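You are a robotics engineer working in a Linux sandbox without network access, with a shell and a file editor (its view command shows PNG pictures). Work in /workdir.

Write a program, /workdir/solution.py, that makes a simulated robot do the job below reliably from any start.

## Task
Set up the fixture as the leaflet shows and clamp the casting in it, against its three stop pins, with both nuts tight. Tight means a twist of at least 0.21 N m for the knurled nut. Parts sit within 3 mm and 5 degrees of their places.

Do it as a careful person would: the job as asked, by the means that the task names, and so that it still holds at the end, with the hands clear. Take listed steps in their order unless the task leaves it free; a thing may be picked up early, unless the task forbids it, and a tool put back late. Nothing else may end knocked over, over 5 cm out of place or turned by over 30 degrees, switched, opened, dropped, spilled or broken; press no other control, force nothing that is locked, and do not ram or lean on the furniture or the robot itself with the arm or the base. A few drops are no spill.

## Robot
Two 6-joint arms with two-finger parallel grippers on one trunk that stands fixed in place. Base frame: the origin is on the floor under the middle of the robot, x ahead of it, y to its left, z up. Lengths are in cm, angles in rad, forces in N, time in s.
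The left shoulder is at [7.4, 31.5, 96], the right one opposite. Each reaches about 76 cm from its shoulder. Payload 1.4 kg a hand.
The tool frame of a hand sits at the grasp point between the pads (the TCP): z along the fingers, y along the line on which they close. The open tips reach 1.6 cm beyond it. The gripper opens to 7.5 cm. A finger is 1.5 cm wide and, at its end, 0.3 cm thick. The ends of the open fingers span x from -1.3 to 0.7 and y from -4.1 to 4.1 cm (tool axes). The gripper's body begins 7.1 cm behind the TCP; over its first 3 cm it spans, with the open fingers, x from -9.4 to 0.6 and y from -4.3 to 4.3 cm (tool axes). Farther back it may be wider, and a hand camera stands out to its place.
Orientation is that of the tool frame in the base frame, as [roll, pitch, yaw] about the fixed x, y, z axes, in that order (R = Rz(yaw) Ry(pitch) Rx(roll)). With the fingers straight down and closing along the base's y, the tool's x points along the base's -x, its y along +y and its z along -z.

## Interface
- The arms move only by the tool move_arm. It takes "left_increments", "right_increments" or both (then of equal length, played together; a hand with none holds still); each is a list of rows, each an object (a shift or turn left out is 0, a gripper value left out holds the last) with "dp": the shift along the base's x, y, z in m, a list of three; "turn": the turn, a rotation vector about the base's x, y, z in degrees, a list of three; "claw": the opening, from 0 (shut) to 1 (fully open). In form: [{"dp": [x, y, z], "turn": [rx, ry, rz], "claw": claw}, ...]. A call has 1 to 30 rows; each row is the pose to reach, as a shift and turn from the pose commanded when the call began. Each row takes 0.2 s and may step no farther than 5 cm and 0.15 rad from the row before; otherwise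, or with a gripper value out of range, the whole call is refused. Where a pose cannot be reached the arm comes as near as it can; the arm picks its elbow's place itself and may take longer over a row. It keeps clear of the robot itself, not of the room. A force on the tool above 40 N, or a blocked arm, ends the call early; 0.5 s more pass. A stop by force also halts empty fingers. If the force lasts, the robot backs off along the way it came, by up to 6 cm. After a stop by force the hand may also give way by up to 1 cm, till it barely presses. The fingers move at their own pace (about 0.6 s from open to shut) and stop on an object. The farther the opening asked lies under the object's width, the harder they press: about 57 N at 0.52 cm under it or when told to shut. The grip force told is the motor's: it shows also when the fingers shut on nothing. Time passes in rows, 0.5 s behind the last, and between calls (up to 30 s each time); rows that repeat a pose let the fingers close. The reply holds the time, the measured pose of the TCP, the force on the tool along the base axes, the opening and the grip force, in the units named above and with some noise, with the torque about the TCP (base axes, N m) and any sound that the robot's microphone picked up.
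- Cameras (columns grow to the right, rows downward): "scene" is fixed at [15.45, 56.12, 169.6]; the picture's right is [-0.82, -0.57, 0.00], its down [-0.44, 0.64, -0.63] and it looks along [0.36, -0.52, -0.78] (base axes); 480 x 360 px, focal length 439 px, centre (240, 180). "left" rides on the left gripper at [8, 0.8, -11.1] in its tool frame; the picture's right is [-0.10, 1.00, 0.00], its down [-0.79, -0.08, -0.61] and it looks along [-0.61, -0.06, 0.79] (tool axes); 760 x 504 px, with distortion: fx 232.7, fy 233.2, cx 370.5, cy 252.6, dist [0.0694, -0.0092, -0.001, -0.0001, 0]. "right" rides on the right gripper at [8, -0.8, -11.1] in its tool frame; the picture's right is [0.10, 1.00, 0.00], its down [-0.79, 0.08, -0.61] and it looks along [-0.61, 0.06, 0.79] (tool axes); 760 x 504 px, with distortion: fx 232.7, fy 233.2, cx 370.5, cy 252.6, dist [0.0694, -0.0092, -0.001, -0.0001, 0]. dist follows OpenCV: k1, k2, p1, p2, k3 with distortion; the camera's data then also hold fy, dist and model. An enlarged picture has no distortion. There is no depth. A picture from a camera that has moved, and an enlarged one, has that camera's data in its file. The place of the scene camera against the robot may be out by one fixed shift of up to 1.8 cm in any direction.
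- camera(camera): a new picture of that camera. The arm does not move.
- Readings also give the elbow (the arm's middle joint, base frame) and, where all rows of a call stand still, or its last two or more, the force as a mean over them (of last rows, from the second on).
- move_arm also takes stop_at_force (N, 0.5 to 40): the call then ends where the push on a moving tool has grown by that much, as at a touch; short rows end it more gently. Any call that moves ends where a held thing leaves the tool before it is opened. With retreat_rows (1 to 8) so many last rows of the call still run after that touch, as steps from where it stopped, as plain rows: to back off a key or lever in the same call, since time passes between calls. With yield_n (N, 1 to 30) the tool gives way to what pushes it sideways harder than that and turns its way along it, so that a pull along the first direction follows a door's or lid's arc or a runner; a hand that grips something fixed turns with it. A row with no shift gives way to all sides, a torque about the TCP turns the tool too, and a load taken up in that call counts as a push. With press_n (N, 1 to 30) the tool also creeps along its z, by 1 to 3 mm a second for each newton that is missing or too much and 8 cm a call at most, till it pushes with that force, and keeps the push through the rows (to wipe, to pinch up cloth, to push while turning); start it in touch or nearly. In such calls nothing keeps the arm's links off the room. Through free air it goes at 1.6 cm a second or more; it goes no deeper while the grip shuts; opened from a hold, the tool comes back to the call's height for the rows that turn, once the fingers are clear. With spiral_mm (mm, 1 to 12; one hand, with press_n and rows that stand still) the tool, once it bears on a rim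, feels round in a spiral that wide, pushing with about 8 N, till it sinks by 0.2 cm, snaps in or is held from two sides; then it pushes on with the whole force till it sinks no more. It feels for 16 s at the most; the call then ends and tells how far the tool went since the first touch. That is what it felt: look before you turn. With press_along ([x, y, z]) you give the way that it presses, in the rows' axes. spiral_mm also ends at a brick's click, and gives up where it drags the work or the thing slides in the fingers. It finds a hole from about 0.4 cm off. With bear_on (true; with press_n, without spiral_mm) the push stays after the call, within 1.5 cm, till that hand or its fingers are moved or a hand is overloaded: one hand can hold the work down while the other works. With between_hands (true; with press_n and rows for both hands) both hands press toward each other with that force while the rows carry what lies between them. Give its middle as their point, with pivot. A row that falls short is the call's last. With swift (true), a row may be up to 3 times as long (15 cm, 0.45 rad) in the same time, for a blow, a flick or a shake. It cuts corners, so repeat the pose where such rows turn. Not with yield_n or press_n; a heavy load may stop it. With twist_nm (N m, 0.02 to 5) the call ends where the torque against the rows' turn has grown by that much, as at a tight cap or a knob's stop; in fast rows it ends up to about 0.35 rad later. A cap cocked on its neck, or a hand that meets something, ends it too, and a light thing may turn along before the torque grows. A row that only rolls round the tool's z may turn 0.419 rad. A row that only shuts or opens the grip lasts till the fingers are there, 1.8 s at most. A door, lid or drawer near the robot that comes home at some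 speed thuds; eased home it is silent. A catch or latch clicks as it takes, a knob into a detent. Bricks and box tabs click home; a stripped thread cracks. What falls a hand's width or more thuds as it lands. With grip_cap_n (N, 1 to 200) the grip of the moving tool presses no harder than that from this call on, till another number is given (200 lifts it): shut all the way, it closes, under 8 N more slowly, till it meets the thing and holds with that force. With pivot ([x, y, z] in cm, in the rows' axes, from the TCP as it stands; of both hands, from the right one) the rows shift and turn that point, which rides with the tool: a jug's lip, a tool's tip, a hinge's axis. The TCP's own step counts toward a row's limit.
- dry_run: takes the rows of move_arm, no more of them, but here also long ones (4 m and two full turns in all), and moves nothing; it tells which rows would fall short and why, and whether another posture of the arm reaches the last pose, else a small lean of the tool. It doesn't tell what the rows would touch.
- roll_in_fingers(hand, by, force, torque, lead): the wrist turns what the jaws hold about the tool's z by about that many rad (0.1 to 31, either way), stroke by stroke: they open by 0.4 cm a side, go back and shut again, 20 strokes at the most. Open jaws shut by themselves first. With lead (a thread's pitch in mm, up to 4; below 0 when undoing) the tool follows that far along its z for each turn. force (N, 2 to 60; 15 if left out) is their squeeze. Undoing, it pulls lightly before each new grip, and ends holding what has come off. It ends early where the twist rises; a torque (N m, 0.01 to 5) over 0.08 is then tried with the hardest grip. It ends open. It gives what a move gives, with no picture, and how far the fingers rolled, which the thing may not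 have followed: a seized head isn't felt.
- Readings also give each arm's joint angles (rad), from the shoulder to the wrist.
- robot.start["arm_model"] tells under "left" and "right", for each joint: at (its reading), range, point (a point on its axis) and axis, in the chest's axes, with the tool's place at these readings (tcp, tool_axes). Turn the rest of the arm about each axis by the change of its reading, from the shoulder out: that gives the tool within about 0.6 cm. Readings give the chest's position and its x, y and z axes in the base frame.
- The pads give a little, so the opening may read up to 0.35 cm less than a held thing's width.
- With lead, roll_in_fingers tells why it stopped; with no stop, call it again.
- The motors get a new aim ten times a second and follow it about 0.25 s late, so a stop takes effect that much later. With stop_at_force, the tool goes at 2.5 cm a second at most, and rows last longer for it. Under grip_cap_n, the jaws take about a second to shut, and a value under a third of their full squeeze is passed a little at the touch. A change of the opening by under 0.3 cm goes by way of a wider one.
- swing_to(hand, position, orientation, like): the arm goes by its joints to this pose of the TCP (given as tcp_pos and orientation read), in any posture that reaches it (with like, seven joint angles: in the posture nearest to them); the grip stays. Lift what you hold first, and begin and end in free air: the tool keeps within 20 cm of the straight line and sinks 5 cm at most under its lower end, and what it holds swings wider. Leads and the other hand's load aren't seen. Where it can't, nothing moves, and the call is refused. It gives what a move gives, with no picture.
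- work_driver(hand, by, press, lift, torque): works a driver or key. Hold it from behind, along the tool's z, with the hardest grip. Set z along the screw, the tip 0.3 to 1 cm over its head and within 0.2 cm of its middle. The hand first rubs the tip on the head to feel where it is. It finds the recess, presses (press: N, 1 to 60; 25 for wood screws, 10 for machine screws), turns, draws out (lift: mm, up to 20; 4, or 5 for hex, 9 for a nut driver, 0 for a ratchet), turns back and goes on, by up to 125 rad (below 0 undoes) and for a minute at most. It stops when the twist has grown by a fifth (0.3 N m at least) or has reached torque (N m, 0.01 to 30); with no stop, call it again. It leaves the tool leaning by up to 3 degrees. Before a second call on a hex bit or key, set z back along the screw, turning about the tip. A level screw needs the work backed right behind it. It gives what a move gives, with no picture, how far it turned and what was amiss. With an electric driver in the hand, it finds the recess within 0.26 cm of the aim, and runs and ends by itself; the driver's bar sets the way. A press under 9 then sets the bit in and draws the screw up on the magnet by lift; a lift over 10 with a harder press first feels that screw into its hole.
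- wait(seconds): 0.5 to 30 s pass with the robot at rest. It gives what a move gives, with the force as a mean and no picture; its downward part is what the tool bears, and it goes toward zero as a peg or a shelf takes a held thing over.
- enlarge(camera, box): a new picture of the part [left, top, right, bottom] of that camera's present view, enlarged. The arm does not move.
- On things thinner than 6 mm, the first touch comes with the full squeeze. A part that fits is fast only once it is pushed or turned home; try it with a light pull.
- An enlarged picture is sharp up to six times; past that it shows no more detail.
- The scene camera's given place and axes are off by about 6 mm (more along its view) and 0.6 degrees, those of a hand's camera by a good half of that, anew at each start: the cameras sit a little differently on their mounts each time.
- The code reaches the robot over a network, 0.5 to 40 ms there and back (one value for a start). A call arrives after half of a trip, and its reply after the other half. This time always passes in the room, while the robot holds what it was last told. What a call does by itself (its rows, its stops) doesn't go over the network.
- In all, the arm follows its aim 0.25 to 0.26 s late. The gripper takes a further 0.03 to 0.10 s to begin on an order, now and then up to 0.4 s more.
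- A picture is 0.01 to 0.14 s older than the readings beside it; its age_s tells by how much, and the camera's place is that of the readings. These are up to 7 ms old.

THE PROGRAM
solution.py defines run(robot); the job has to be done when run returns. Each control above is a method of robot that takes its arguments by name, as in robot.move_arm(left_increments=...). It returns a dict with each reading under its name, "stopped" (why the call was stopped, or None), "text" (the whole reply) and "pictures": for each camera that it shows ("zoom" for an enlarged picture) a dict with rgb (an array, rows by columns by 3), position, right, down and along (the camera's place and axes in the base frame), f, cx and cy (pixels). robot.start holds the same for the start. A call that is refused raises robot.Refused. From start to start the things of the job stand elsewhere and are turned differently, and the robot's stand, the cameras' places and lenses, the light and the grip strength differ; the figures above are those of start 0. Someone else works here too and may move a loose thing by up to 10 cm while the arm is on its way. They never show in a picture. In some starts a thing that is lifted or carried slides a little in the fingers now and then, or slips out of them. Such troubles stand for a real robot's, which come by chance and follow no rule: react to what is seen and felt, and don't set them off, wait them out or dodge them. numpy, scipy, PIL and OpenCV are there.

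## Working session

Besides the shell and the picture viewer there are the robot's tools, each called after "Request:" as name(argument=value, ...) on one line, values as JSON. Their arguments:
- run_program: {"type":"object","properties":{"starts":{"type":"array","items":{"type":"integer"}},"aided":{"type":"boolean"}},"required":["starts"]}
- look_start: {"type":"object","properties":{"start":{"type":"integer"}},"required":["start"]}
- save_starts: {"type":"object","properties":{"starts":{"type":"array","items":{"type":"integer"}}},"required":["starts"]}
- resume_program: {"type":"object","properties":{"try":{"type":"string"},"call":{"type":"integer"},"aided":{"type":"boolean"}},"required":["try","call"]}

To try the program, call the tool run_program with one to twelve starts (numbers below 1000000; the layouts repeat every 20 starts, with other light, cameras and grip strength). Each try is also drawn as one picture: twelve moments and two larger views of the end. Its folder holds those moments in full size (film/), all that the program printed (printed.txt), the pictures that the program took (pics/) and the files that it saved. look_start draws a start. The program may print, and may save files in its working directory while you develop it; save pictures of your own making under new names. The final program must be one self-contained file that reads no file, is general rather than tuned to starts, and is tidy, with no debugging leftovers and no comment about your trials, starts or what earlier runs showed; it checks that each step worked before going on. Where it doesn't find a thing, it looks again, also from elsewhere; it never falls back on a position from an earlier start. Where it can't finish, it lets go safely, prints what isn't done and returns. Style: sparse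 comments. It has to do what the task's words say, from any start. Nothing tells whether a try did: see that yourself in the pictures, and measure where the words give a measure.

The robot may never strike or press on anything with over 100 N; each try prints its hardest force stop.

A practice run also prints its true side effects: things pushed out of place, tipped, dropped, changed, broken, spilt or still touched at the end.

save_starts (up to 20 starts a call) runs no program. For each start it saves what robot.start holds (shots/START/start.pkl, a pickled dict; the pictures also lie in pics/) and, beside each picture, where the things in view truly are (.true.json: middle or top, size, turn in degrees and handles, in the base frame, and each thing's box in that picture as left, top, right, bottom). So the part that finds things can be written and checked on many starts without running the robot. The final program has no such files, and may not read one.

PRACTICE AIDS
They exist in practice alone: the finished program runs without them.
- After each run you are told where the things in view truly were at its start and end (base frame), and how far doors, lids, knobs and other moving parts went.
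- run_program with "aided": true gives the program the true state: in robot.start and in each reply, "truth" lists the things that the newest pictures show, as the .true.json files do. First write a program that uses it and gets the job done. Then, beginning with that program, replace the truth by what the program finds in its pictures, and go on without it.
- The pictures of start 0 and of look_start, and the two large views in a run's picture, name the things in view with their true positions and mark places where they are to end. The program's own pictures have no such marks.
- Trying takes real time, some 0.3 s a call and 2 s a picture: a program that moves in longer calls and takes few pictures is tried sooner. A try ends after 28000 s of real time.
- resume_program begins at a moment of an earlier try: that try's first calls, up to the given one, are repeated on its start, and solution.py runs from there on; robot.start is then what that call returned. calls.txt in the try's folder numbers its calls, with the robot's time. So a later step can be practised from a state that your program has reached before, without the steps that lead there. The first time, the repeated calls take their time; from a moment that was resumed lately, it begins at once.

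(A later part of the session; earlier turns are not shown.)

```bash
cd /workdir; cat src/d_parts.py src/e_arm.py
```

```text
# ---------------------------------------------------------------- the fixture and its parts

BENCH = -2.0
HOLES = {'rest pad': [(3.9, 3.5), (0.0, -6.0), (-3.9, 3.5)],
         'stop pin': [(5.785, -5.5), (5.785, 7.2), (-2.0, -9.28)],
         'heel post': [(9.8, 3.5), (-9.8, 3.5)]}
PAINT = {'rest pad': (230, 190, 60), 'stop pin': (235, 235, 235), 'heel post': (200, 50, 50)}
RING = (0.935, 1.26)
LABEL = rectangle(-10.8, -9.2, -8.0, -1.0)
STUDS = [(7.0, 3.5), (-7.0, 3.5)]
STUD_TOP = 6.35
STUD_RIM = 6.2
SPIGOT = 1.4
TRAY_RIM = 2.25
PLATE = Body([Prism(rectangle(-11.93, 11.93, -12.44, 12.44), BENCH, 0, marks=[
    LABEL[::-1], *(circle(x, y, radius)[::way] for holes in HOLES.values() for x, y in holes
                   for radius, way in zip(RING, (1, -1)))])], Pose())
STUD = [Lathe([(0, 0), (0.39, 0), (0.39, STUD_TOP - 0.15), (0.245, STUD_TOP), (0, STUD_TOP)])]
BOLT = [Lathe([(0, 0), (0.66, 0), (0.66, 0.86), (0, 0.86)])]
BOLTS = list(itertools.product((-10.47, 10.47), (-10.97, 10.97)))


def rectified(view, middle, steps):
    return sample(view.rgb, view.project(middle + np.stack(np.meshgrid(steps, steps, [0]), -1)[:, :, 0]))


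def spot_rings(view, plate):
    """The painted rings found near where the plate's pose puts them, and their pixels."""
    radii = np.hypot(*np.meshgrid(*[np.arange(-9, 10) / 6] * 2))
    pattern = np.exp(-((radii - np.mean(RING)) / 0.25) ** 2).astype(np.float32)
    rings, pixels = [], []
    for ring in np.c_[np.vstack(list(HOLES.values())), np.zeros(8)]:
        flat = rectified(view, plate(ring), np.arange(-20, 21) / 6).max(2).astype(np.float32)
        _, score, _, peak = cv2.minMaxLoc(cv2.matchTemplate(flat, pattern, cv2.TM_CCOEFF_NORMED))
        if score > 0.55:
            rings.append(ring)
            pixels.append(view.project(plate(ring) + vec(peak[0] - 11, peak[1] - 11, 0) / 6))
    return np.array(rings), np.array(pixels)


def spot_plate(view, middle, half, yaws):
    """The plate's likeliest pose near a point, from the picture rectified to the plate's height."""
    def detail(image):
        image = image.astype(np.float32)
        return cv2.GaussianBlur(image, (0, 0), 1.3) - cv2.GaussianBlur(image, (0, 0), 4)

    steps = np.arange(-half - 18, half + 18, 1 / 3)
    flat = detail(rectified(view, middle, steps))
    paint = [(PLATE.solids[0].outline, (50, 50, 50)), (LABEL, (220, 220, 220))]
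    for name, holes in HOLES.items():
        paint += [(circle(x, y, r), c) for x, y in holes for r, c in ((RING[1], PAINT[name]), (RING[0], (50, 50, 50)))]
    best = []
    for yaw in yaws:
        drawing = np.full((432, 432, 3), 120, np.uint8)
        for polygon, colour in paint:
            cv2.fillPoly(drawing, [np.int32((polygon @ yawed(yaw)[:2, :2].T + 18) * 12 + 2)], colour)
        pattern = detail(cv2.resize(drawing, (108, 108), interpolation=cv2.INTER_AREA))
        _, score, _, (i, j) = cv2.minMaxLoc(cv2.matchTemplate(flat, pattern, cv2.TM_CCOEFF_NORMED))
        best.append((score, yaw, i, j))
    score, yaw, i, j = max(best)
    return score, Pose(middle + vec(steps[i] + 18, steps[j] + 18, 0), yawed(yaw))


class Hold:
    """A place on a part's axis to take it by, with the fingers shutting across the axis or along it."""

    def __init__(self, height, width, lengthwise=False):
        self.point, self.width, self.lengthwise = height * Z, width, lengthwise


class Kind:
    """A kind of part. Its origin lies in the face that it rests on, under the place it is held by.

    Standing, it is taken by the first of its holds (height, width), with the fingertips at the grip's height.
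    It is supplied at one of the rests' heights and one of the turns. It rights itself from
    the steady lean, and once dropped it may lie tipped by any of the tumbles' angles.
    """

    def __init__(self, name, count, solids, tint, spots, holds, grip, rests, steady, tumbles,
                 turns=(0,), weight=0.0, balance=(0, 0, 0)):
        self.name, self.count, self.solids, self.tint, self.spots = name, count, solids, tint, spots
        self.width, self.grip = holds[0][1], grip
        self.rests, self.steady, self.tumbles, self.turns = rests, steady, tumbles, turns
        self.weight, self.balance = weight, vec(*balance)
        self.round = len(turns) == 1
        self.skin = Body(solids, Pose()).wires()
        self.low, self.high = self.skin[:, 2].min(), self.skin[:, 2].max()
        self.size = np.ptp(self.skin, axis=0).max()
        self.holds = [Hold(*hold) for hold in holds] + [Hold((self.low + self.high) / 2, self.high - self.low, True)]
        self.frame = 0.6 * self.size + (5 if tint == 'black' else 0)

    def lying(self, spot, axes):
        """The pose in which it rests on a level face, with these axes and its middle over a spot."""
        points = self.skin @ axes.T
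        return Pose(spot - vec(*(points.min(0) + points.max(0))[:2] / 2, points[:, 2].min()), axes)

    def ways_to_lie(self, spot, tips):
        yaws = np.linspace(0, 360, int(min(8 * self.size, 60)), endpoint=False)
        return [self.lying(spot, yawed(yaw) @ rot(X * np.radians(tip)))
                for tip in tips for yaw in (yaws[:1] if self.round and tip % 180 == 0 else yaws)]

    def straightening(self, axes, lengthwise):
        """The turn that shutting fingers give it, for its axes in the tool's frame."""
        if self.round and not lengthwise:
            return turn_onto(axes[:, 2], axes[:, 2] * vec(1, 0, 1) + 1e-6 * X)
        line = axes[:, 2 if lengthwise else 1]
        return turn_onto(line * np.copysign(1, line[1]), Y)

    def shows_in(self, view, pose):
        """Whether the picture has this kind's colour where the pose puts it."""
        colour = view.colour(pose(self.spots))
        if colour is None:
            return False
        red, green, blue = colour + 8.0
        tints = {'red': np.log(red / green) / 0.64, 'blue': np.log(blue / red) / 0.44,
                 'yellow': np.log(min(red, green) / blue) / 0.37}
        if self.tint in tints:
            return tints[self.tint] > 0.5
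        return max(tints.values()) < 1 and (self.tint == 'grey' or colour.mean() < 0.6 * view.bright)


def peg(*profile):
    return [Lathe([(0, -SPIGOT), (0.36, -SPIGOT), (0.485, 0.15 - SPIGOT), (0.485, 0), *profile])]


def ring_of(radius, height):
    return np.c_[circle(0, 0, radius, 12), np.full(12, height)]


def slot(x):
    return rounded([(x - 0.7, 4.7, 0.69), (x + 0.7, 4.7, 0.69), (x + 0.7, 10.32, 0.3), (x - 0.7, 10.32, 0.3)])


BOSS = vec(0, -4.92, 0)
BY_SPIGOT = (-0.85, 0.97)
PAD = Kind('rest pad', 3, peg((0.9, 0), (0.9, 1.38), (0, 1.38)), 'yellow', ring_of(0.4, 0.8),
           holds=[(0.7, 1.8), BY_SPIGOT], grip=0.45, rests=[0.0], steady=0, tumbles=(0, 90, 180))
PIN = Kind('stop pin', 3, peg((0.7, 0), (0.7, 3.54), (0.37, 4.0), (0, 4.0)), 'grey', ring_of(0.4, 2.0),
           holds=[(1.8, 1.4), (0.5, 1.4), (3.0, 1.4), BY_SPIGOT], grip=1.9, rests=[0.0], steady=0, tumbles=(0, 90))
POST = Kind('heel post', 2, peg((0.9, 0), (0.9, 2.97), (0.3, 2.97), (0.3, 3.46), (0.18, 3.6), (0, 3.6)),
            'red', ring_of(0.4, 1.5),
            holds=[(1.5, 1.8), (0.4, 1.8), (2.6, 1.8), BY_SPIGOT], grip=1.3, rests=[0.0], steady=0, tumbles=(0, 90))
WASHER = Kind('washer', 2, [Lathe([(0.495, 0), (1.085, 0), (1.145, 0.06), (1.145, 0.54), (1.085, 0.6), (0.495, 0.6),
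                                   (0.435, 0.54), (0.435, 0.06)])], 'grey', ring_of(0.8, 0.6),
              holds=[(0.3, 2.3)], grip=0.05, rests=[-0.2, BENCH + 0.8], steady=45, tumbles=(0, 35))
NUT = Kind('knurled nut', 2, [Lathe([(0.44, 0), (0.87, 0), (0.87, 0.6), (1.475, 0.6), (1.475, 1.78), (0.47, 1.78)])],
           'black', ring_of(0.9, 1.8),
           holds=[(1.2, 3.0)], grip=0.65, rests=[BENCH], steady=15, tumbles=(0, 45, 90, 180))
STRAP = Kind('strap', 2, [Prism([(3.85, -1.1), (3.85, 1.1), (-2.25, 1.1), (-3.85, 0.6), (-3.85, -0.6), (-2.25, -1.1)],
                                0, 1.2, [circle(0, 0, 0.5), circle(2.85, 0, 0.42)])], 'blue', ring_of(0.8, 1.2),
             holds=[(0.6, 2.2)], grip=0.35, rests=[-0.4], steady=45, tumbles=(0, 90), turns=range(-24, 25, 8))
CASTING = Kind('casting', 1, [
    Prism(rounded([(-5, -8.5, 1.4), (5, -8.5, 1.4), (5, 8.5, 1.3), (1.77, 8.5, 0.7), (0.72, 6.6, 0),
                   (-5, 6.01, 0.4)]) - BOSS[:2], 0, 1.58, [slot(2.01), slot(-2.01)]),
    Lathe([(0.9, 1.58), (2.25, 1.58), (1.96, 4.6), (0.95, 4.6)])], 'grey', ring_of(3.0, 1.6),
    holds=[(3.1, 4.3)], grip=2.4, rests=[BENCH], steady=0, tumbles=(0,), turns=range(-20, 21, 5),
    weight=6.7, balance=(0.15, 3.6, 1.1))
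SUPPLY = {'left': [PAD, PIN, POST, WASHER, NUT], 'right': [CASTING, STRAP]}


class Thing(Body):
    def __init__(self, kind, pose):
        super().__init__(kind.solids, pose)
        self.kind = kind

    @property
    def middle(self):
        return self.corners().mean(0)

    @property
    def heights(self):
        return self.pose(self.kind.skin)[:, 2]

    @property
    def cover(self):
        """What hides an upright part's spigot, if it has one."""
        return [box_under(self.pose.p[2] - 0.2)] if self.pose.lean < 10 else []

    def overlaps(self, other, view):
        """Whether two finds fill the same space or the same spot of a picture."""
        return (min(a.distance(b.pose(b.kind.spots)).min() for a, b in ((self, other), (other, self))) < 0.15
                or norm(view.project(self.middle) - view.project(other.middle)) < 0.6 * view.scale(self.middle))


# ---------------------------------------------------------------- the hand

OPENING = 7.5
PINCH = vec(0.2, 0, 1.6)
DOWN = np.diag([-1.0, 1.0, -1.0])
FINGER = [(1.6, -0.55, 0.5, 0.28), (-1.18, -3.1, 0.55, 0.75), (-3.8, -5.9, 0.55, 1.83), (-6.5, -9.4, 0.6, 3.0)]
FINGER_EDGES = [((0.452, 0, 1.603), (-0.8, -0.039, 1.327), 8), ((-0.8, -0.039, 1.327), (-3.44, 0.087, -1.67), 22),
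                ((0.452, 0, 1.603), (0.52, 0.265, 1.618), 4), ((0.52, 0.265, 1.618), (0.538, 0.744, -1.176), 18),
                ((0.538, 0.744, -1.176), (0.554, 1.827, -3.82), 22)]


@functools.lru_cache
def hand_solids(opening):
    fingers = [Hull(np.array([(x, side * (opening / 2 + y), z) for z, back, front, thick in FINGER[k:k + 2]
                              for x in (back, front) for y in (0, thick)]))
               for side in (1, -1) for k in range(3)]
    return fingers + [box((-9.4, -4.5, -18), (0.6, 4.5, -6.5))]


def finger_edges(opening):
    return joined((mirror * (np.linspace(a, b, count + 6)[3:-3] + Y * opening / 2),
                   np.tile(mirror * unit(np.subtract(b, a)), (count, 1)))
                  for mirror in (vec(1, 1, 1), vec(1, -1, 1)) for a, b, count in FINGER_EDGES)


def attitude(heading, tilt):
    """The tool's axes with the fingers pointing down and, by the tilt, toward the heading."""
    return yawed(heading) @ rot(-Y * np.radians(tilt)) @ DOWN


def pinching(point, heading, tilt):
    return Pose(point, attitude(heading, tilt)) * Pose(-PINCH)
# ---------------------------------------------------------------- the arms

JOINTS = [0, 1, 3, 4, 5, 6]
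STIFFNESS = vec(80, 80, 80, 20, 10, 10) * 100
FRICTION = np.radians([0.28, 0.8, 0.45, 0.42, 0.38, 0.32])
SCATTER = np.radians([0.08, 0.16, 0.35, 0.26, 0.11, 0.07])
BACKLASH = np.radians([0.155, 0, 0, 0, 0, 0])
ELBOW_BENT = 0.72  # a straighter arm sways in a way that the readings do not show


class Chain:
    """An arm's six joints, from the robot's own model."""

    def __init__(self, model, chest):
        self.home = np.array(model['at'])[JOINTS]
        self.low, self.high = np.array(model['range'])[JOINTS].T + vec(0.07, -0.07)[:, None]
        self.low[2] = ELBOW_BENT
        self.points = chest(np.array(model['point'])[JOINTS])
        self.axes = unit(np.array(model['axis'])[JOINTS]) @ chest.R.T
        self.tool = chest * Pose(model['tcp'], frame(*model['tool_axes']))

    def forward(self, angles):
        """The tool's pose and its Jacobian."""
        link, axes, points = Pose(), np.zeros((6, 3)), np.zeros((6, 3))
        for k, turn in enumerate(self.axes * (angles - self.home)[:, None]):
            axes[k], points[k] = link.R @ self.axes[k], link(self.points[k])
            matrix = rot(turn)
            link = link * Pose(self.points[k] - matrix @ self.points[k], matrix)
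        pose = link * self.tool
        return pose, np.vstack([np.cross(axes, pose.p - points).T, axes.T])

    def solve(self, goal, angles):
        """The joint angles nearest to a pose, and what they miss it by. The place counts most."""
        weights = vec(1, 1, 1, 6, 6, 6)
        for _ in range(40):
            pose, jacobian = self.forward(angles)
            miss, jacobian = pose.to(goal) * weights, jacobian * weights[:, None]
            free = np.ones(6)
            for _ in range(2):
                used = jacobian * free
                step = np.linalg.solve(used.T @ used + 0.3 * np.eye(6), used.T @ miss)
                free *= ~((angles <= self.low) & (step < 0) | (angles >= self.high) & (step > 0))
                if free.all():
                    break
            if np.abs(step).max() < 2e-5:
                break
            angles = np.clip(angles + step / max(1, np.abs(step).max() / 0.3), self.low, self.high)
        return angles, norm(miss)


class Friction:
    """How far each joint's aim has to lead it before it moves: a middle and a half width."""

    def __init__(self):
        self.state = np.c_[np.zeros(6), FRICTION]
        self.spread = np.diag([0.3, 0.3]) ** 2 * FRICTION[:, None, None] ** 2

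    def lead(self, way):
        return self.state[:, 0] + way * self.state[:, 1]

    def learn(self, way, lead, travel):
        drift = np.diag([0.03 ** 2 + 0.15 ** 2 * travel, 0.02 ** 2 + 0.08 ** 2 * travel])
        self.spread += drift * FRICTION[:, None, None] ** 2
        for k in np.flatnonzero(way):
            row = vec(1, way[k])
            gain = self.spread[k] @ row / (row @ self.spread[k] @ row + (1.2 * SCATTER[k]) ** 2)
            self.state[k] += gain * np.clip(lead[k] - row @ self.state[k], -3 * SCATTER[k], 3 * SCATTER[k])
            self.spread[k] -= np.outer(gain, row @ self.spread[k])
        self.state[:, 1] = np.clip(self.state[:, 1], 0.5 * FRICTION, 2.5 * FRICTION)


class Arm:
    """Moves an arm in the plate's frame. Pictures of the plate correct what the motors read."""

    def __init__(self, robot, side, base):
        start = robot.start
        self.robot, self.side, self.base = robot, side, base
        self.sign = 1 if side == 'left' else -1
        self.chain = Chain(start['arm_model'][side], Pose(start['chest position'], frame(*start['chest axes'])))
        self.reading = start
        self.motors = self.read_motors()
        self.aim, self.lag, self.adrift = self.motors.copy(), np.zeros(6), True
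        self.friction = Friction()
        self.opening = OPENING
        self.lens = start['pictures'][side]
        self.mount = self.read_pose().inverse() * camera_pose(self.lens)
        self.casing = [box(vec(7.6, 0.8 * self.sign - 1.4, -13.6), vec(10.5, 0.8 * self.sign + 1.4, -10.7)),
                       box(vec(0, 0.8 * self.sign - 0.7, -16), vec(9.5, 0.8 * self.sign + 0.7, -12))]
        # Errors: six joint offsets, six sags, then the shift and turn of the base.
        self.errors = np.zeros(12)
        self.spread = np.diag(np.r_[np.radians([0.5, 0.7, 0.7, 2, 2, 2, 0.01, 0.8, 0.8, 1.5, 1.5, 1.5]),
                                    1.5, 1.5, 1.5, np.radians([0.3, 0.3, 2])] ** 2)
        self.held, self.in_hand, self.clasp, self.load = None, None, 0.0, 0.0
        self.other = None

    def read(self, name):
        return np.array(self.reading[f'{self.side}_{name}'], float)

    @property
    def width(self):
        return float(self.read('gripper_width'))

    def read_pose(self):
        return Pose(self.read('tcp_pos'), Rotation.from_euler('xyz', self.read('orientation')).as_matrix())

    def read_motors(self):
        """The joint angles, refined by the tool's place, which is told with more digits."""
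        angles = self.read('joint angles')[JOINTS]
        pose, jacobian = self.chain.forward(angles)
        slopes = jacobian[:3]
        return angles + slopes.T @ np.linalg.solve(slopes @ slopes.T + 400 * np.eye(3), self.read('tcp_pos') - pose.p)

    def error_terms(self, angles):
        return np.c_[np.eye(6), np.diag(self.chain.forward(angles)[1][2] / vec(50, 50, 50, 20, 20, 20))]

    @property
    def angles(self):
        return self.motors + self.lag + self.error_terms(self.motors) @ self.errors

    @property
    def pose(self):
        return self.base * self.chain.forward(self.angles)[0]

    def jacobian(self, point, angles=None):
        """How the joints shift and turn a point of the tool's frame."""
        pose, jacobian = self.chain.forward(self.angles if angles is None else angles)
        shift, turn = self.base.R @ jacobian[:3], self.base.R @ jacobian[3:]
        return np.vstack([shift + np.cross(turn.T, self.base.R @ pose.R @ point).T, turn])

    def hand(self, pose=None, opening=None):
        opening = self.width if opening is None else opening
        return Body(hand_solids(round(opening, 1)) + self.casing, pose or self.pose)

    def solve(self, goal, start=None):
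        return self.chain.solve(self.base.inverse() * goal, self.angles if start is None else start)

    def facing(self, point):
        """The heading from the shoulder to a point."""
        return bearing(point - self.base(self.chain.points[0]))

    # -- pictures

    def look(self, point=None, half_width=None):
        """A picture, enlarged round a point if one is given."""
        camera = self.pose * self.mount
        if point is None:
            return View(self.robot.camera(camera=self.side)['pictures'][self.side], camera)
        whole = View(self.lens, camera)
        half = np.clip(half_width * whole.scale(point), whole.size[0] / 12, 300) * whole.size / whole.size[0]
        middle = np.clip(whole.project(point), half, whole.size - half)
        picture = self.robot.enlarge(camera=self.side, box=[round(v) for v in (*middle - half, *middle + half)])
        return View(picture['pictures']['zoom'], camera)

    def doubt(self, camera):
        """How the errors move the camera, and the spread of its pose."""
        lever = np.cross(np.eye(3), camera.p - self.base.p).T
        slopes = np.c_[self.jacobian(self.mount.p) @ self.error_terms(self.motors),
                       np.block([[np.eye(3), lever], [np.zeros((3, 3)), np.eye(3)]])]
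        return slopes, slopes @ self.spread @ slopes.T + np.diag([0.005] * 3 + [0.0003] * 3) ** 2

    def correct(self, camera, change, remaining):
        """Takes in a measured change to the camera's pose, with the spread that remains."""
        slopes, spread = self.doubt(camera)
        gain = self.spread @ slopes.T @ np.linalg.inv(spread)
        self.spread -= gain @ (spread - remaining) @ gain.T
        update = gain @ change
        self.errors += update[:12]
        self.base = self.base.moved(update[12:15], update[15:])

    def unsettle(self, degrees):
        self.spread[:6, :6] += np.diag(np.radians(degrees * vec(0.4, 0.4, 0.4, 1, 1, 1)) ** 2)

    # -- motion

    def call(self, control, **arguments):
        """Works a control. Both arms take the readings, as an arm at rest creeps."""
        reading = getattr(self.robot, control)(**arguments)
        self.take_reading(reading)
        self.other.take_reading(reading)

    def take_reading(self, reading):
        self.reading = reading
        moved = self.read_motors() - self.motors
        self.motors = self.motors + moved
        self.lag = np.clip(self.lag - moved, -BACKLASH, BACKLASH)
        self.unsettle(0.03 + 0.6 * np.sqrt(norm(moved)) * min(1, 10 * norm(moved)))

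    def anchor(self):
        """Commands the present pose outright, so that later increments start from a known pose."""
        aim = self.motors + self.friction.lead(0) + self.bearing_lead(self.angles, None)
        pose = self.chain.forward(aim)[0]
        try:
            self.call('swing_to', hand=self.side, position=list(pose.p), like=list(np.insert(aim, 2, 0)),
                      orientation=list(Rotation.from_matrix(pose.R).as_euler('xyz')))
            self.aim, self.adrift = aim, False
        except self.robot.Refused:
            pass

    def send(self, aims, opening=None, **options):
        """Plays a list of joint aims. Tells whether it got through them without a stop."""
        aims = self.spaced(aims)
        if opening is not None:
            self.opening, aims = opening, [self.aim] + aims
        for first in range(0, len(aims), 30):
            start, batch = self.chain.forward(self.aim)[0], aims[first:first + 30]
            changes = [start.to(self.chain.forward(aim)[0]) for aim in batch]
            rows = [{'dp': list(change[:3] / 100), 'turn': list(np.degrees(change[3:])),
                     'claw': float(np.clip(self.opening / OPENING, 0, 1))} for change in changes]
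            self.call('move_arm', **{f'{self.side}_increments': rows}, **options)
            self.aim = batch[-1]
            if self.reading['stopped']:
                self.aim, self.adrift = self.motors + self.friction.lead(0), True
            if self.held and self.width < self.clasp - 0.6:
                self.clasp = self.width
                raise Lost(f'the {self.held.kind.name} has slipped in the fingers')
            if self.reading['stopped']:
                return False
        return True

    def bearing_lead(self, angles, push):
        """The lead that carries the load and makes a push: a point of the tool's frame and its wrench."""
        torque = np.zeros(6)
        if self.load:
            torque += self.jacobian(self.in_hand(self.held.kind.balance), angles)[2] * self.load
        if push:
            torque += self.jacobian(push[0], angles).T @ np.pad(push[1], (0, 6 - len(push[1])))
        return torque / STIFFNESS

    def drive(self, path, touching=False, push=None, opening=None, **options):
        """Leads the joints along a path of angles, with friction and backlash taken up ahead."""
        before, start, lag, way, aims = self.angles, self.motors, self.lag, np.zeros(6), []
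        offset = self.error_terms(self.motors) @ self.errors
        for angles in path:
            way = np.clip(way + (angles - before) / (0.6 * SCATTER), -1, 1)
            lag = np.where(np.abs(way) == 1, -way * BACKLASH, lag)
            offset = self.error_terms(angles - offset) @ self.errors
            before, bearing_lead = angles, self.bearing_lead(angles, push)
            aims.append(angles - offset - lag + self.friction.lead(way) + bearing_lead)
        if not self.send(aims + aims[-1:], opening, **options):
            return False
        if not touching and not push:
            slid = (np.abs(way) == 1) & ((np.abs(self.motors - start) > 0.5 * SCATTER) | (np.abs(path[-1] - self.angles) > SCATTER))
            self.friction.learn(way * slid, self.aim - self.motors - bearing_lead, norm(self.motors - start))
        return True

    def relax(self, opening=None):
        """Takes all push off the tool where it stands."""
        self.drive([self.angles], touching=True, opening=opening)

    def wiggle(self, push, degrees):
        """Rocks the wrist round in a small circle while pushing."""
        middle = self.motors + self.friction.lead(vec(0, 1, 0, 0, 0, 0)) + self.bearing_lead(self.angles, push)
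        size = self.friction.state[:, 1] + np.radians(degrees) * vec(0, 0, 0, 1, 1.6, 0)
        self.send([middle + size * vec(0, 0, 0, np.cos(angle), np.sin(angle), 0)
                   for angle in np.arange(7) * np.pi / 3] + [middle])

    def spaced(self, aims):
        result = [self.aim]
        for aim in aims:
            change = self.chain.forward(result[-1])[0].to(self.chain.forward(aim)[0])
            result += list(np.linspace(result[-1], aim, 2 + int(max(norm(change[:3]) / 4, norm(change[3:]) / 0.145)))[1:])
        return result[1:]

    def line(self, goal, step=1.5, start=None):
        """Joint angles along a straight line."""
        path = [self.angles if start is None else start]
        first = self.base * self.chain.forward(path[0])[0]
        change = first.to(goal)
        count = 1 + int(max(norm(change[:3]) / step, norm(change[3:]) / 0.1))
        for share in np.arange(1, count + 1) / count:
            path.append(self.solve(first.moved(share * change[:3], share * change[3:]), path[-1])[0])
        return path[1:]

    def go(self, goal, step=1.5, **options):
        return self.drive(self.line(goal, step), **options)

    def easy_posture(self, point):
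        """Joint angles at a point with the wrist far from its limits, to start a solution from."""
        return self.solve(pinching(point, self.facing(point), 35))[0]

    def route(self, goal, height):
        """Joint angles that lead up to a height, across and down to a goal."""
        here, above = self.pose, goal.moved(Z * max(height - goal.p[2], 0))
        path = self.line(here.moved(Z * max(height - here.p[2], 0)), 2.5)
        over = self.solve(above, self.easy_posture(above.p))[0]
        for angles in np.linspace(path[-1], over, 2 + int(max(np.abs(over - path[-1]) * vec(16, 16, 12, 10, 10, 10))))[1:]:
            pose = self.base * self.chain.forward(angles)[0]
            dip = height - 1 - pose.p[2]
            path.append(self.solve(pose.moved(dip * Z), angles)[0] if dip > 0 else angles)
        return path + self.line(goal, 2.0, over)

    def travel(self, goal, height, opening=None):
        for _ in range(3):
            if self.adrift:
                if self.pose.p[2] < height:
                    self.go(self.pose.moved((height - self.pose.p[2]) * Z), touching=True)
                self.anchor()
            if self.drive(self.route(goal, height), opening=opening):
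                return
        raise Trouble(f'the {self.side} arm is blocked')

    def follow(self, poses, **options):
        path = [self.angles]
        for pose in poses:
            path.append(self.solve(pose, path[-1])[0])
        return self.drive(path[1:], **options)

    def miss(self, goal, point):
        here = self.pose
        return np.r_[goal(point) - here(point), here.to(goal)[3:]]

    def nudge(self, goal, point, tolerance):
        """One fine step toward a pose, by the joints that make it most surely.

        The tolerance holds for the shift of a point of the tool's frame and for the turn.
        """
        miss, jacobian = self.miss(goal, point) / tolerance, self.jacobian(point) / tolerance[:, None]
        leverage = np.linalg.norm(jacobian, axis=0)
        options = []
        for free in itertools.product((0, 1), repeat=6):
            used = jacobian * free
            step = np.linalg.solve(used.T @ used + np.diag((0.1 * leverage) ** 2), used.T @ miss)
            doubt = np.hypot(0.6 * SCATTER + 0.3 * BACKLASH, 0.1 * step) * free
            options.append((norm(used @ step - miss) ** 2 + norm(leverage * doubt) ** 2, free, step))
        _, free, step = min(options)
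        return any(free) and self.drive([self.angles + step])

    def settle(self, goal, point, tolerance):
        for slack in np.geomspace(1, 2, 14):
            miss = self.miss(goal, point) / tolerance / slack
            if norm(miss[:2]) < 1.2 and np.abs(miss[2:]).max() < 1.5 or not self.nudge(goal, point, tolerance):
                break

    def grip(self, opening, **options):
        self.send([self.aim], opening, **options)
        return self.width
```

```bash
cd /workdir; cat src/f_sight.py src/g_hands.py
```

```text
# ---------------------------------------------------------------- what is where

WORKPLACE = vec(48, 0, 76)
VIEWPOINTS = [(42, 27, 96), (44, 14, 94), (40, 38, 94), (49, 22, 93), (35, 20, 96)]


def distinct(found, view, least):
    """The best finds that do not overlap."""
    things = []
    for merit, thing in sorted(found, key=lambda entry: -entry[0]):
        if merit > least and not any(thing.overlaps(other, view) for other in things):
            things.append(thing)
    return things


class Cell:
    """The two arms and all that is known about the bench."""

    def __init__(self, robot):
        self.robot = robot
        self.left, self.right = (Arm(robot, side, Pose(-WORKPLACE)) for side in ('left', 'right'))
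        self.left.other, self.right.other = self.right, self.left
        self.studs = [Body(STUD, Pose((x, y, 0))) for x, y in STUDS]
        self.bolts = [Body(BOLT, Pose((x, y, 0))) for x, y in BOLTS]
        self.loose, self.placed, self.blocks = [], [], [PLATE]

    def bodies(self, *but):
        return [body for body in self.studs + self.bolts + self.placed + self.loose if not any(body is b for b in but)]

    def screens(self, arm, *but):
        """All that can hide something from a hand's camera."""
        if arm.held:
            arm.held.pose = arm.pose * arm.in_hand
        hand = arm.hand()
        hand.solids = hand.solids[:6]
        return [hand] + self.bodies(*but) + [held for held in [arm.held] if held and held not in but]

    def calibrate(self, arm, view):
        """Finds from the fingers' outlines how the camera sits on the hand."""
        points, tangents = finger_edges(arm.width)
        shifts = np.mgrid[-1:1:0.06, -1:1:0.06, -1.8:1.81:0.15].reshape(3, -1).T
        scores = agreement(view, edge_field(view.tone, 2.5), points, tangents, -shifts @ arm.mount.R.T, arm.mount)

        def model(values, _):
            return points, tangents, arm.mount * Pose(values[:3], rot(values[3:])), None

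        fit = fit_edges(view, model, [0.3, 0.3, 0.6] + [0.004] * 3, reaches(7), np.r_[shifts[scores.argmax()], 0, 0, 0])
        if fit.support > 0.6:
            arm.mount = model(fit.values, None)[2]
        view.pose = arm.pose * arm.mount
        return fit.support > 0.6

    def register(self, arm, view, search=False):
        """Corrects the arm's and the view's pose by what the view shows of the plate."""
        camera, screens = arm.pose * arm.mount, self.screens(arm)
        root = np.linalg.cholesky(arm.doubt(camera)[1])
        near = np.clip(view.on_plane(view.size / 2, 0)[0], -12, 12)
        spacing = float(np.clip(6 / view.scale(near), 0.15, 0.4))

        def model(values, frozen):
            pose = camera.moved(*np.split(root @ values, 2))
            if not frozen:
                points, tangents = PLATE.edges(pose.p, spacing, screens, 0.15)
                curves = [(points[points[:, 2] == 0], tangents[points[:, 2] == 0])]
                for post in self.studs + [thing for thing in self.placed if thing.kind in (PIN, POST)]:
                    points, tangents = post.edges(pose.p, spacing, [s for s in screens if s is not post], 0.1)
                    curves.append((post.pose(points[points[:, 2] > 0.1]), tangents[points[:, 2] > 0.1]))
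                frozen = joined(curves)
            return *frozen, pose, frozen

        start = np.zeros(6)
        blur = norm(np.c_[np.eye(3), np.cross(np.eye(3), near - camera.p).T] @ root)
        if search or blur > 0.35:
            view.pose = camera
            rings, pixels = spot_rings(view, spot_plate(view, vec(0, 0, 0), 6, range(-9, 10, 3))[1] if search else Pose())
            if len(rings) > 2:
                start, blur = least_squares(
                    lambda v: np.r_[(view.project(rings, camera.moved(*np.split(root @ v, 2))) - pixels).ravel()
                                    / (0.1 * view.scale(near)), 0.3 * v], start, loss='soft_l1').x, 0.12
        fit = fit_edges(view, model, np.ones(6), reaches((0.15 + 2 * blur) * view.scale(near)), start, painted=True)
        good = fit.support > 0.55 and fit.count > 40
        if good:
            arm.correct(camera, root @ fit.values, root @ fit.spread @ root.T)
        view.pose = arm.pose * arm.mount
        return good

    def locate(self, arm, view):
        """Registers a view, allowing for more error if need be."""
        for slack in (0, 0.6, 1.5):
            arm.unsettle(slack)
            if self.register(arm, view):
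                return True
        return False

    def viewpoint(self, arm, number):
        return arm.base(vec(1, arm.sign, 1) * VIEWPOINTS[number])

    def take_viewpoint(self, arm, number):
        point = self.viewpoint(arm, number)
        arm.travel(pinching(point, arm.facing(point), 15), point[2] - 3, OPENING)

    def park(self, arm):
        if norm(arm.pose(PINCH) - self.viewpoint(arm, 0)) > 3:
            self.take_viewpoint(arm, 0)

    def view_plate(self, arm, search=False):
        """Looks down on the plate."""
        point = vec(0, 0, 16)
        arm.travel(pinching(point, arm.facing(point) / 2, 25), 15)
        view = arm.look(vec(-2, 0, 0), 26)
        return view if self.register(arm, view, search) or self.register(arm, view, True) else None

    def find_plate(self, arm):
        calibrated, guess = False, arm.base
        for number in range(len(VIEWPOINTS)):
            arm.base = guess
            self.take_viewpoint(arm, number)
            calibrated = calibrated or self.calibrate(arm, arm.look(arm.pose(0.5 * Z), 6.5))
            score, plate = spot_plate(arm.look(), vec(0, 0, 0), 12, range(-180, 180, 5))
            arm.base = plate.inverse() * arm.base
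            if score > 0.25 and calibrated and self.view_plate(arm, search=True):
                return
        raise Trouble(f'the {arm.side} hand does not find the plate')

    def fit_thing(self, arm, view, thing, shift, lift, lean, *but):
        """Fits a resting thing. The shadow and gleam of a lying one can pass for its sides, so it is also tried beside them."""
        if thing.pose.lean > 10:
            lean = max(lean, 0.1)
        screens = self.screens(arm, thing, *but) + (thing.cover or [Body(b.solids, b.pose.moved(-0.3 * Z)) for b in self.blocks])

        def fitted(pose, reach):
            turns = pose.R * vec(lean, lean, 1e-4 if thing.kind.round else 0.08)
            return fit_body(view, Body(thing.solids, pose), pose(Z * thing.kind.grip), np.diag([shift, shift, lift]),
                            turns, screens, reach)

        fits = [fitted(thing.pose, 0.25)]
        if thing.pose.lean > 50 and 0.42 < fits[0].support < 0.78:
            side = unit(np.cross(thing.pose.R[:, 2], view.pose.p - thing.middle))
            fits += [fitted(fits[0].pose.moved(offset * side), 0.15) for offset in (-0.3, 0.3)]
        best = max(fits, key=lambda fit: fit.support)
        if not thing.kind.shows_in(view, best.pose):
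            best.support = 0.0
        return best

    def candidates(self, arm, view, kind, poses, half, step, lift, apart=1.0, others=(), known=()):
        """Fits a kind at its likeliest poses in a view, but not on known bodies. Gives merits and things."""
        field, found, tried = edge_field(view.tone, 1.0), [], []
        for pose in likely_poses(view, kind.solids, poses, half, step * max(1, kind.size / 4) ** 0.5, others):
            thing = Thing(kind, pose)
            middle = thing.middle
            beyond = middle[None] + 3 * unit(middle - view.pose.p)
            if (any(norm(middle - point) < apart and axis @ pose.R[:, 2] > 0.96 for point, axis in tried)
                    or not kind.shows_in(view, pose) or any(body.hides(beyond, view.pose.p, 0)[0] for body in known)):
                continue
            tried.append((middle, pose.R[:, 2]))
            fit = self.fit_thing(arm, view, thing, max(lift, 0.3), lift, 0.01 + 0.1 * (lift - 0.1))
            thing.pose = fit.pose
            points, tangents = thing.edges(view.pose.p, 0.15, others)
            if fit.support and len(points):
                likeness = agreement(view, field, fit.pose(points), tangents @ fit.pose.R.T, np.zeros((1, 3)))[0]
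                found.append((fit.support + likeness - 0.25 * np.sin(2 * np.radians(fit.pose.lean)) ** 2, thing))
            if len(tried) > 7:
                break
        return found

    def survey(self, arm):
        """Notes the things on an arm's side of the plate that stand as they are supplied."""
        self.take_viewpoint(arm, 0)
        self.locate(arm, arm.look(vec(0, 0, 0), 20))
        middle, found = vec(-2, 30 * arm.sign, 0), []
        view = arm.look(middle - Z, 21)
        step = float(np.clip(2 / view.scale(middle), 0.08, 0.2))
        for kind in SUPPLY[arm.side]:
            for rest in kind.rests:
                poses = [Pose(middle + rest * Z, yawed(turn)) for turn in kind.turns]
                found += self.candidates(arm, view, kind, poses, 17, step, 0.1, others=[box_under(rest - 0.1)])
        things = distinct(found, view, 0.95)
        things = [thing for kind in SUPPLY[arm.side] for thing in [t for t in things if t.kind is kind][:kind.count]]
        self.loose += sorted(things, key=lambda thing: (round(thing.pose.p[0] / 4), abs(thing.pose.p[1])))
        pegs = np.array([thing.pose.p for thing in things if thing.kind.name in HOLES])
        if len(pegs):
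            (x0, y0, _), (x1, y1, _) = pegs.min(0) - TRAY_RIM, pegs.max(0) + TRAY_RIM
            self.blocks.append(Body([Prism(rectangle(x0, x1, y0, y1), BENCH, 0)], Pose()))

    def find_again(self, arm, thing, within):
        """Measures a loose thing from close by. Tells whether it is still there."""
        kind = thing.kind
        view = arm.look(thing.middle, kind.frame + within + 1.8)
        poses = [thing.pose]
        if within > 0.5:
            poses = likely_poses(view, kind.solids, poses, within, 0.08, thing.cover)[:3]
        fits = [self.fit_thing(arm, view, Thing(kind, pose), 0.5, 0.4, 0.025, thing) for pose in poses]
        best = max(fits, key=lambda fit: fit.support, default=None)
        if best is None or best.support < 0.42:
            return False
        thing.pose = best.pose
        return True

    def fit_held(self, arm, view, search=False):
        """Measures how the held thing sits in the fingers. A search also finds it after a slide."""
        thing, tool = arm.held, arm.pose
        thing.pose = tool * arm.in_hand
        screens, pinch = self.screens(arm, thing), tool(PINCH)
        sag = 0.06 if thing.kind.weight else 0.015

        def fitted(pose, loose):
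            return fit_body(view, Body(thing.solids, pose), pinch, tool.R * vec(0.1 * loose, 0.07, 0.1 * loose),
                            tool.R * vec(sag, 0.03 * loose, sag), screens, 0.1 + 0.08 * loose)

        ray = unit(pinch - view.pose.p)
        best = max((fitted(thing.pose.moved(depth * ray), 1) for depth in ((0, -0.35, 0.35) if search else (0,))),
                   key=lambda fit: fit.support)
        if search and best.support < 0.85 or best.support < 0.45:
            field = edge_field(view.tone, max(0.05 * view.scale(pinch), 0.7))
            shifts = np.mgrid[-1.2:1.21:0.08, 0:1, -1.2:1.21:0.08].reshape(3, -1).T @ tool.R.T
            guesses = []
            for turn in np.radians(range(-24, 25, 6)):
                pose = thing.pose.turned_about(pinch, tool.R[:, 1] * turn)
                points, tangents = Body(thing.solids, pose).edges(view.pose.p, thing.kind.size / 25, screens[:1])
                scores = agreement(view, field, pose(points), tangents @ pose.R.T, shifts)
                guesses.append((scores.max(), pose.moved(shifts[scores.argmax()])))
            for _, pose in sorted(guesses, key=lambda guess: -guess[0])[:2]:
                fit = fitted(pose, 3)
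                fit.support -= 0.08
                best = max(best, fit, key=lambda fit: fit.support)
        if best.support > 0.45:
            thing.pose, arm.in_hand = best.pose, tool.inverse() * best.pose
        return best.support > 0.45

# ---------------------------------------------------------------- picking and placing

CARRY = 13.0
FINE = np.r_[0.055, 0.055, 0.12, np.radians([1.3, 1.3, 1.3])]
ROUGH = np.r_[0.1, 0.1, 0.07, np.radians([1.2, 1.2, 1.5])]
SEARCH = [(0, 0), (0, 0), (0, 0), (0.17, 0), (-0.17, 0), (0, 0.17), (0, -0.17), (0, 0), (0.3, 0), (-0.3, 0)]


class Stance:
    """How the hand stands at a thing: the fingers' heading and tilt, and how wide they open."""

    def __init__(self, heading, tilt, opening, merit):
        self.heading, self.tilt, self.opening, self.merit = heading, tilt, opening, merit


class Handler(Cell):
    def obstacles(self, point, *but):
        """Points on what stands round a point, and on the rims of the plate and the tray if it lies below them."""
        rims = [trace(block.solids[0].outline, 0, 0.5)[0] for block in self.blocks if point[2] < -0.3]
        wires = [body.wires() for body in self.bodies(*but) if norm(body.pose.p - point) < 24]
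        return np.vstack(rims + wires + [point - 50 * Z])

    def stance(self, arm, thing, pose, headings, tilt, obstacles):
        """The stance at a thing's pose that leaves the most reach, room and sight."""
        kind, options = thing.kind, []
        point = pose(Z * kind.grip)
        angles = arm.easy_posture(point)
        for heading in headings:
            tool = pinching(point, heading, tilt)
            low, miss = arm.solve(tool, angles)
            if miss < 0.05:
                high, miss = arm.solve(tool.moved(4 * Z), low)
                low[2] = min(low[2], high[2])
            merit = -5 * miss - 0.003 * abs(wrap(heading - arm.facing(point))) - 2 * max(0, 0.85 - low[2])
            if miss > 0.2:
                options.append(Stance(heading, tilt, kind.width + 1.2, merit - 1))
                continue
            eye = (tool.moved(1.5 * Z) * arm.mount).p
            near = pose(np.c_[circle(0, 0, 0.6, 6), np.zeros(6)])
            merit -= 0.5 * max([body.hides(near, eye, 0).mean() for body in self.bodies(thing)
                                if body.distance(pose.p) > 0.6], default=0)
            room = {spare: min(arm.hand(tool, min(kind.width + spare, OPENING)).distance(obstacles).min(), 0.8)
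                    for spare in (0, 1.2, 2.0)}
            spare = 2.0 if room[2.0] > 0.6 else 1.2
            options.append(Stance(heading, tilt, min(kind.width + spare, OPENING), merit + min(room[0], room[spare])))
        return max(options, key=lambda stance: stance.merit)

    def plan(self, arm, thing, seat, flip=0):
        """The stances at a thing and at its seat. They share their tilt."""
        ends, plans = [], []
        for pose in (thing.pose, seat):
            headings = arm.facing(pose.p) + np.arange(-45, 46, 15) if thing.kind.round else [wrap(pose.yaw + flip)]
            ends.append((pose, headings, self.obstacles(pose.p, thing)))
        for tilt in range(8, 45, 3):
            plans.append([self.stance(arm, thing, pose, headings, tilt, obstacles) for pose, headings, obstacles in ends])
            if min(stance.merit for stance in plans[-1]) > 0.68:
                break
        return max(plans, key=lambda plan: min(stance.merit for stance in plan) - 0.003 * plan[0].tilt)

    def hidden(self, arm, thing, tool):
        """Whether other things would screen a thing from the camera, with the tool at a pose."""
        points, eye = thing.pose(thing.kind.skin), (tool * arm.mount).p
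        return np.any([body.hides(points, eye, 0) for body in self.bodies(thing)], 0).mean() > 0.4

    def take(self, arm, thing, tool, opening, hold, press=0.0):
        """Takes up a loose thing with the tool at a pose, which follows the thing as it is seen better."""
        kind, first = thing.kind, thing.pose
        top = thing.heights.max() - tool(PINCH)[2]

        def grasp(lift):
            turned = tool.turned_about(first(hold.point), Z * first.to(thing.pose)[5])
            return turned.moved(thing.pose(hold.point) - first(hold.point) + lift * Z)

        self.park(arm.other)
        lift = next((top + lift for lift in (2.5, 5, 7.5) if not self.hidden(arm, thing, grasp(top + lift))), top + 10)
        arm.travel(grasp(lift), CARRY, opening)
        if not self.find_again(arm, thing, 1.8):
            return False
        over = grasp(top + 0.7)
        arm.drive(arm.line(over) + arm.line(grasp(0.6), 0.8, arm.solve(over)[0]))
        if not self.hidden(arm, thing, arm.pose) and not self.find_again(arm, thing, 0.4):
            return False
        arm.settle(grasp(0), PINCH, ROUGH)
        if press:
            arm.go(grasp(0), push=(PINCH, -press * Z))
        in_hand = arm.pose.inverse() * thing.pose
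        if abs(arm.grip(0) - hold.width + 0.15) > 0.5:
            arm.grip(opening)
            return False
        in_hand = in_hand.turned_about(in_hand(hold.point), kind.straightening(in_hand.R, hold.lengthwise))
        in_hand = in_hand.moved(-Y * in_hand(hold.point)[1])
        self.loose.remove(thing)
        arm.held, arm.in_hand, arm.clasp, arm.load = thing, in_hand, arm.width, kind.weight
        arm.go(arm.pose.moved(2.5 * Z), 0.7, touching=True)
        return True

    def pick(self, arm, thing, stance):
        tool = pinching(thing.pose(Z * thing.kind.grip), stance.heading, stance.tilt)
        return self.take(arm, thing, tool, stance.opening, thing.kind.holds[0])

    def carrying(self, arm, seat, stance):
        """The tool's pose that has the held thing at a seat."""
        if not arm.held.kind.round:
            return seat * arm.in_hand.inverse()
        axes = attitude(stance.heading, stance.tilt)
        axes = rot(turn_onto(axes @ arm.in_hand.R[:, 2], Z)) @ axes
        return Pose(seat.p - axes @ arm.in_hand.p, axes)

    def watch(self, arm, margin=3.5, search=False):
        """Measures the plate and the held thing in one picture."""
        thing = arm.held
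        thing.pose = arm.pose * arm.in_hand
        view = arm.look(thing.middle - 0.5 * Z, thing.kind.frame + margin)
        seen = self.locate(arm, view)
        return self.fit_held(arm, view, search) and seen

    def bring(self, arm, seat, stance, lift):
        """Carries the held thing to a height over a seat, and checks how it sits in the fingers."""
        for higher in (0, 2, 4):
            arm.travel(self.carrying(arm, seat.moved((lift + higher) * Z), stance), CARRY)
            if self.watch(arm, 9, search=True):
                return
        raise Trouble(f'the {arm.held.kind.name} is not seen in the fingers')

    def line_up(self, arm, pose, stance):
        """Brings the held thing to a pose, by eye."""
        for _ in range(4):
            seen = self.watch(arm)
            goal, tip = self.carrying(arm, pose, stance), arm.in_hand(Z * arm.held.kind.low)
            near = norm(arm.miss(goal, tip)[:3]) < 0.3
            arm.settle(goal, tip, FINE)
            if seen and near:
                return

    def lift_of(self, arm, seat):
        return (arm.pose * arm.in_hand).p[2] - seat.p[2]

    def sink(self, arm, seat, stance, entry):
        """Presses the held thing toward its seat for as long as it goes. Gives the height that is left."""
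        lift = self.lift_of(arm, seat)
        for _ in range(4):
            if lift < 0.2:
                break
            push = arm.in_hand(Z * arm.held.kind.low), -1.5 * Z
            arm.go(self.carrying(arm, seat.moved((0.1 if lift < entry - 0.5 else lift - 0.15) * Z), stance), 0.6, push=push)
            if self.lift_of(arm, seat) > max(lift - 0.4, 0.2):
                arm.wiggle(push, 0.7)
            before, lift = lift, self.lift_of(arm, seat)
            if lift > before - 0.15:
                break
        return lift

    def enter(self, arm, seat, stance, entry):
        """Gets the held thing into its hole or onto its stud, which it meets at the entry's height over the seat."""
        self.bring(arm, seat, stance, entry + 2.2)
        bias = np.zeros(3)
        for offset in SEARCH:
            aim = seat.moved(bias + yawed(stance.heading) @ vec(*offset, 0))
            arm.go(self.carrying(arm, aim.moved((entry + 0.45) * Z), stance), 0.6, touching=True)
            self.line_up(arm, aim.moved((entry + 0.3) * Z), stance)
            arm.go(self.carrying(arm, aim.moved((entry - 0.2) * Z), stance), 0.3, touching=True)
            self.sink(arm, aim, stance, entry)
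            arm.relax()
            seen, lift = self.watch(arm), self.lift_of(arm, seat)
            if lift < min(entry - 0.45, 0.8):
                return
            if seen and lift > entry - 0.45:
                # It stands on the rim, so its height is known, and with that its distance from the camera.
                ray = unit((arm.pose * arm.in_hand)(Z * arm.held.kind.low) - (arm.pose * arm.mount).p)
                bias = ray / min(ray[2], -0.5) * np.clip(lift - entry + 0.05, -0.15, 0.15)
        raise Trouble(f'the {arm.held.kind.name} does not go into its place')

    def let_go(self, arm, opening):
        thing, arm.load = arm.held, 0.0
        arm.relax()
        thing.pose, arm.held = arm.pose * arm.in_hand, None
        arm.grip(opening)
        arm.go(arm.pose.moved(max(thing.heights.max() - arm.pose(PINCH)[2] + 1, 2.5) * Z), 0.8)
        return thing

    def inspect(self, arm, thing, lifts):
        """Measures a placed thing, which may stand higher than thought. Gives its pose if it is seen."""
        seat = thing.pose
        view = arm.look(thing.middle, thing.kind.frame + 5)
        self.locate(arm, view)
        fits = [self.fit_thing(arm, view, Thing(thing.kind, seat.moved(lift * Z)), 0.1, 0.25, 0.02, thing)
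                for lift in lifts]
        best = max(fits, key=lambda fit: fit.support - 0.1 * abs(fit.pose.p[2] - seat.p[2]))
        return best.pose if best.support > 0.5 else None

    def release(self, arm, seat, stance, tolerance):
        """Lets go of the held thing and makes sure, from other sides if need be, that it is in its seat."""
        thing, seen = self.let_go(arm, stance.opening), None
        thing.pose = seat
        self.placed.append(thing)
        for turn in (0, -20, 20):
            if turn:
                point = vec(*seat.p[:2], 9)
                arm.travel(pinching(point, arm.facing(point) + turn, stance.tilt), 9)
            seen = self.inspect(arm, thing, (0, 0.5, 1.0)) or seen
            if seen and (np.abs(seat.to(seen)) < tolerance).all():
                return
        self.placed.remove(thing)
        if seen:
            self.loose.insert(0, Thing(thing.kind, seen))
        raise Trouble(f'the {thing.kind.name} does not sit in its place')
```

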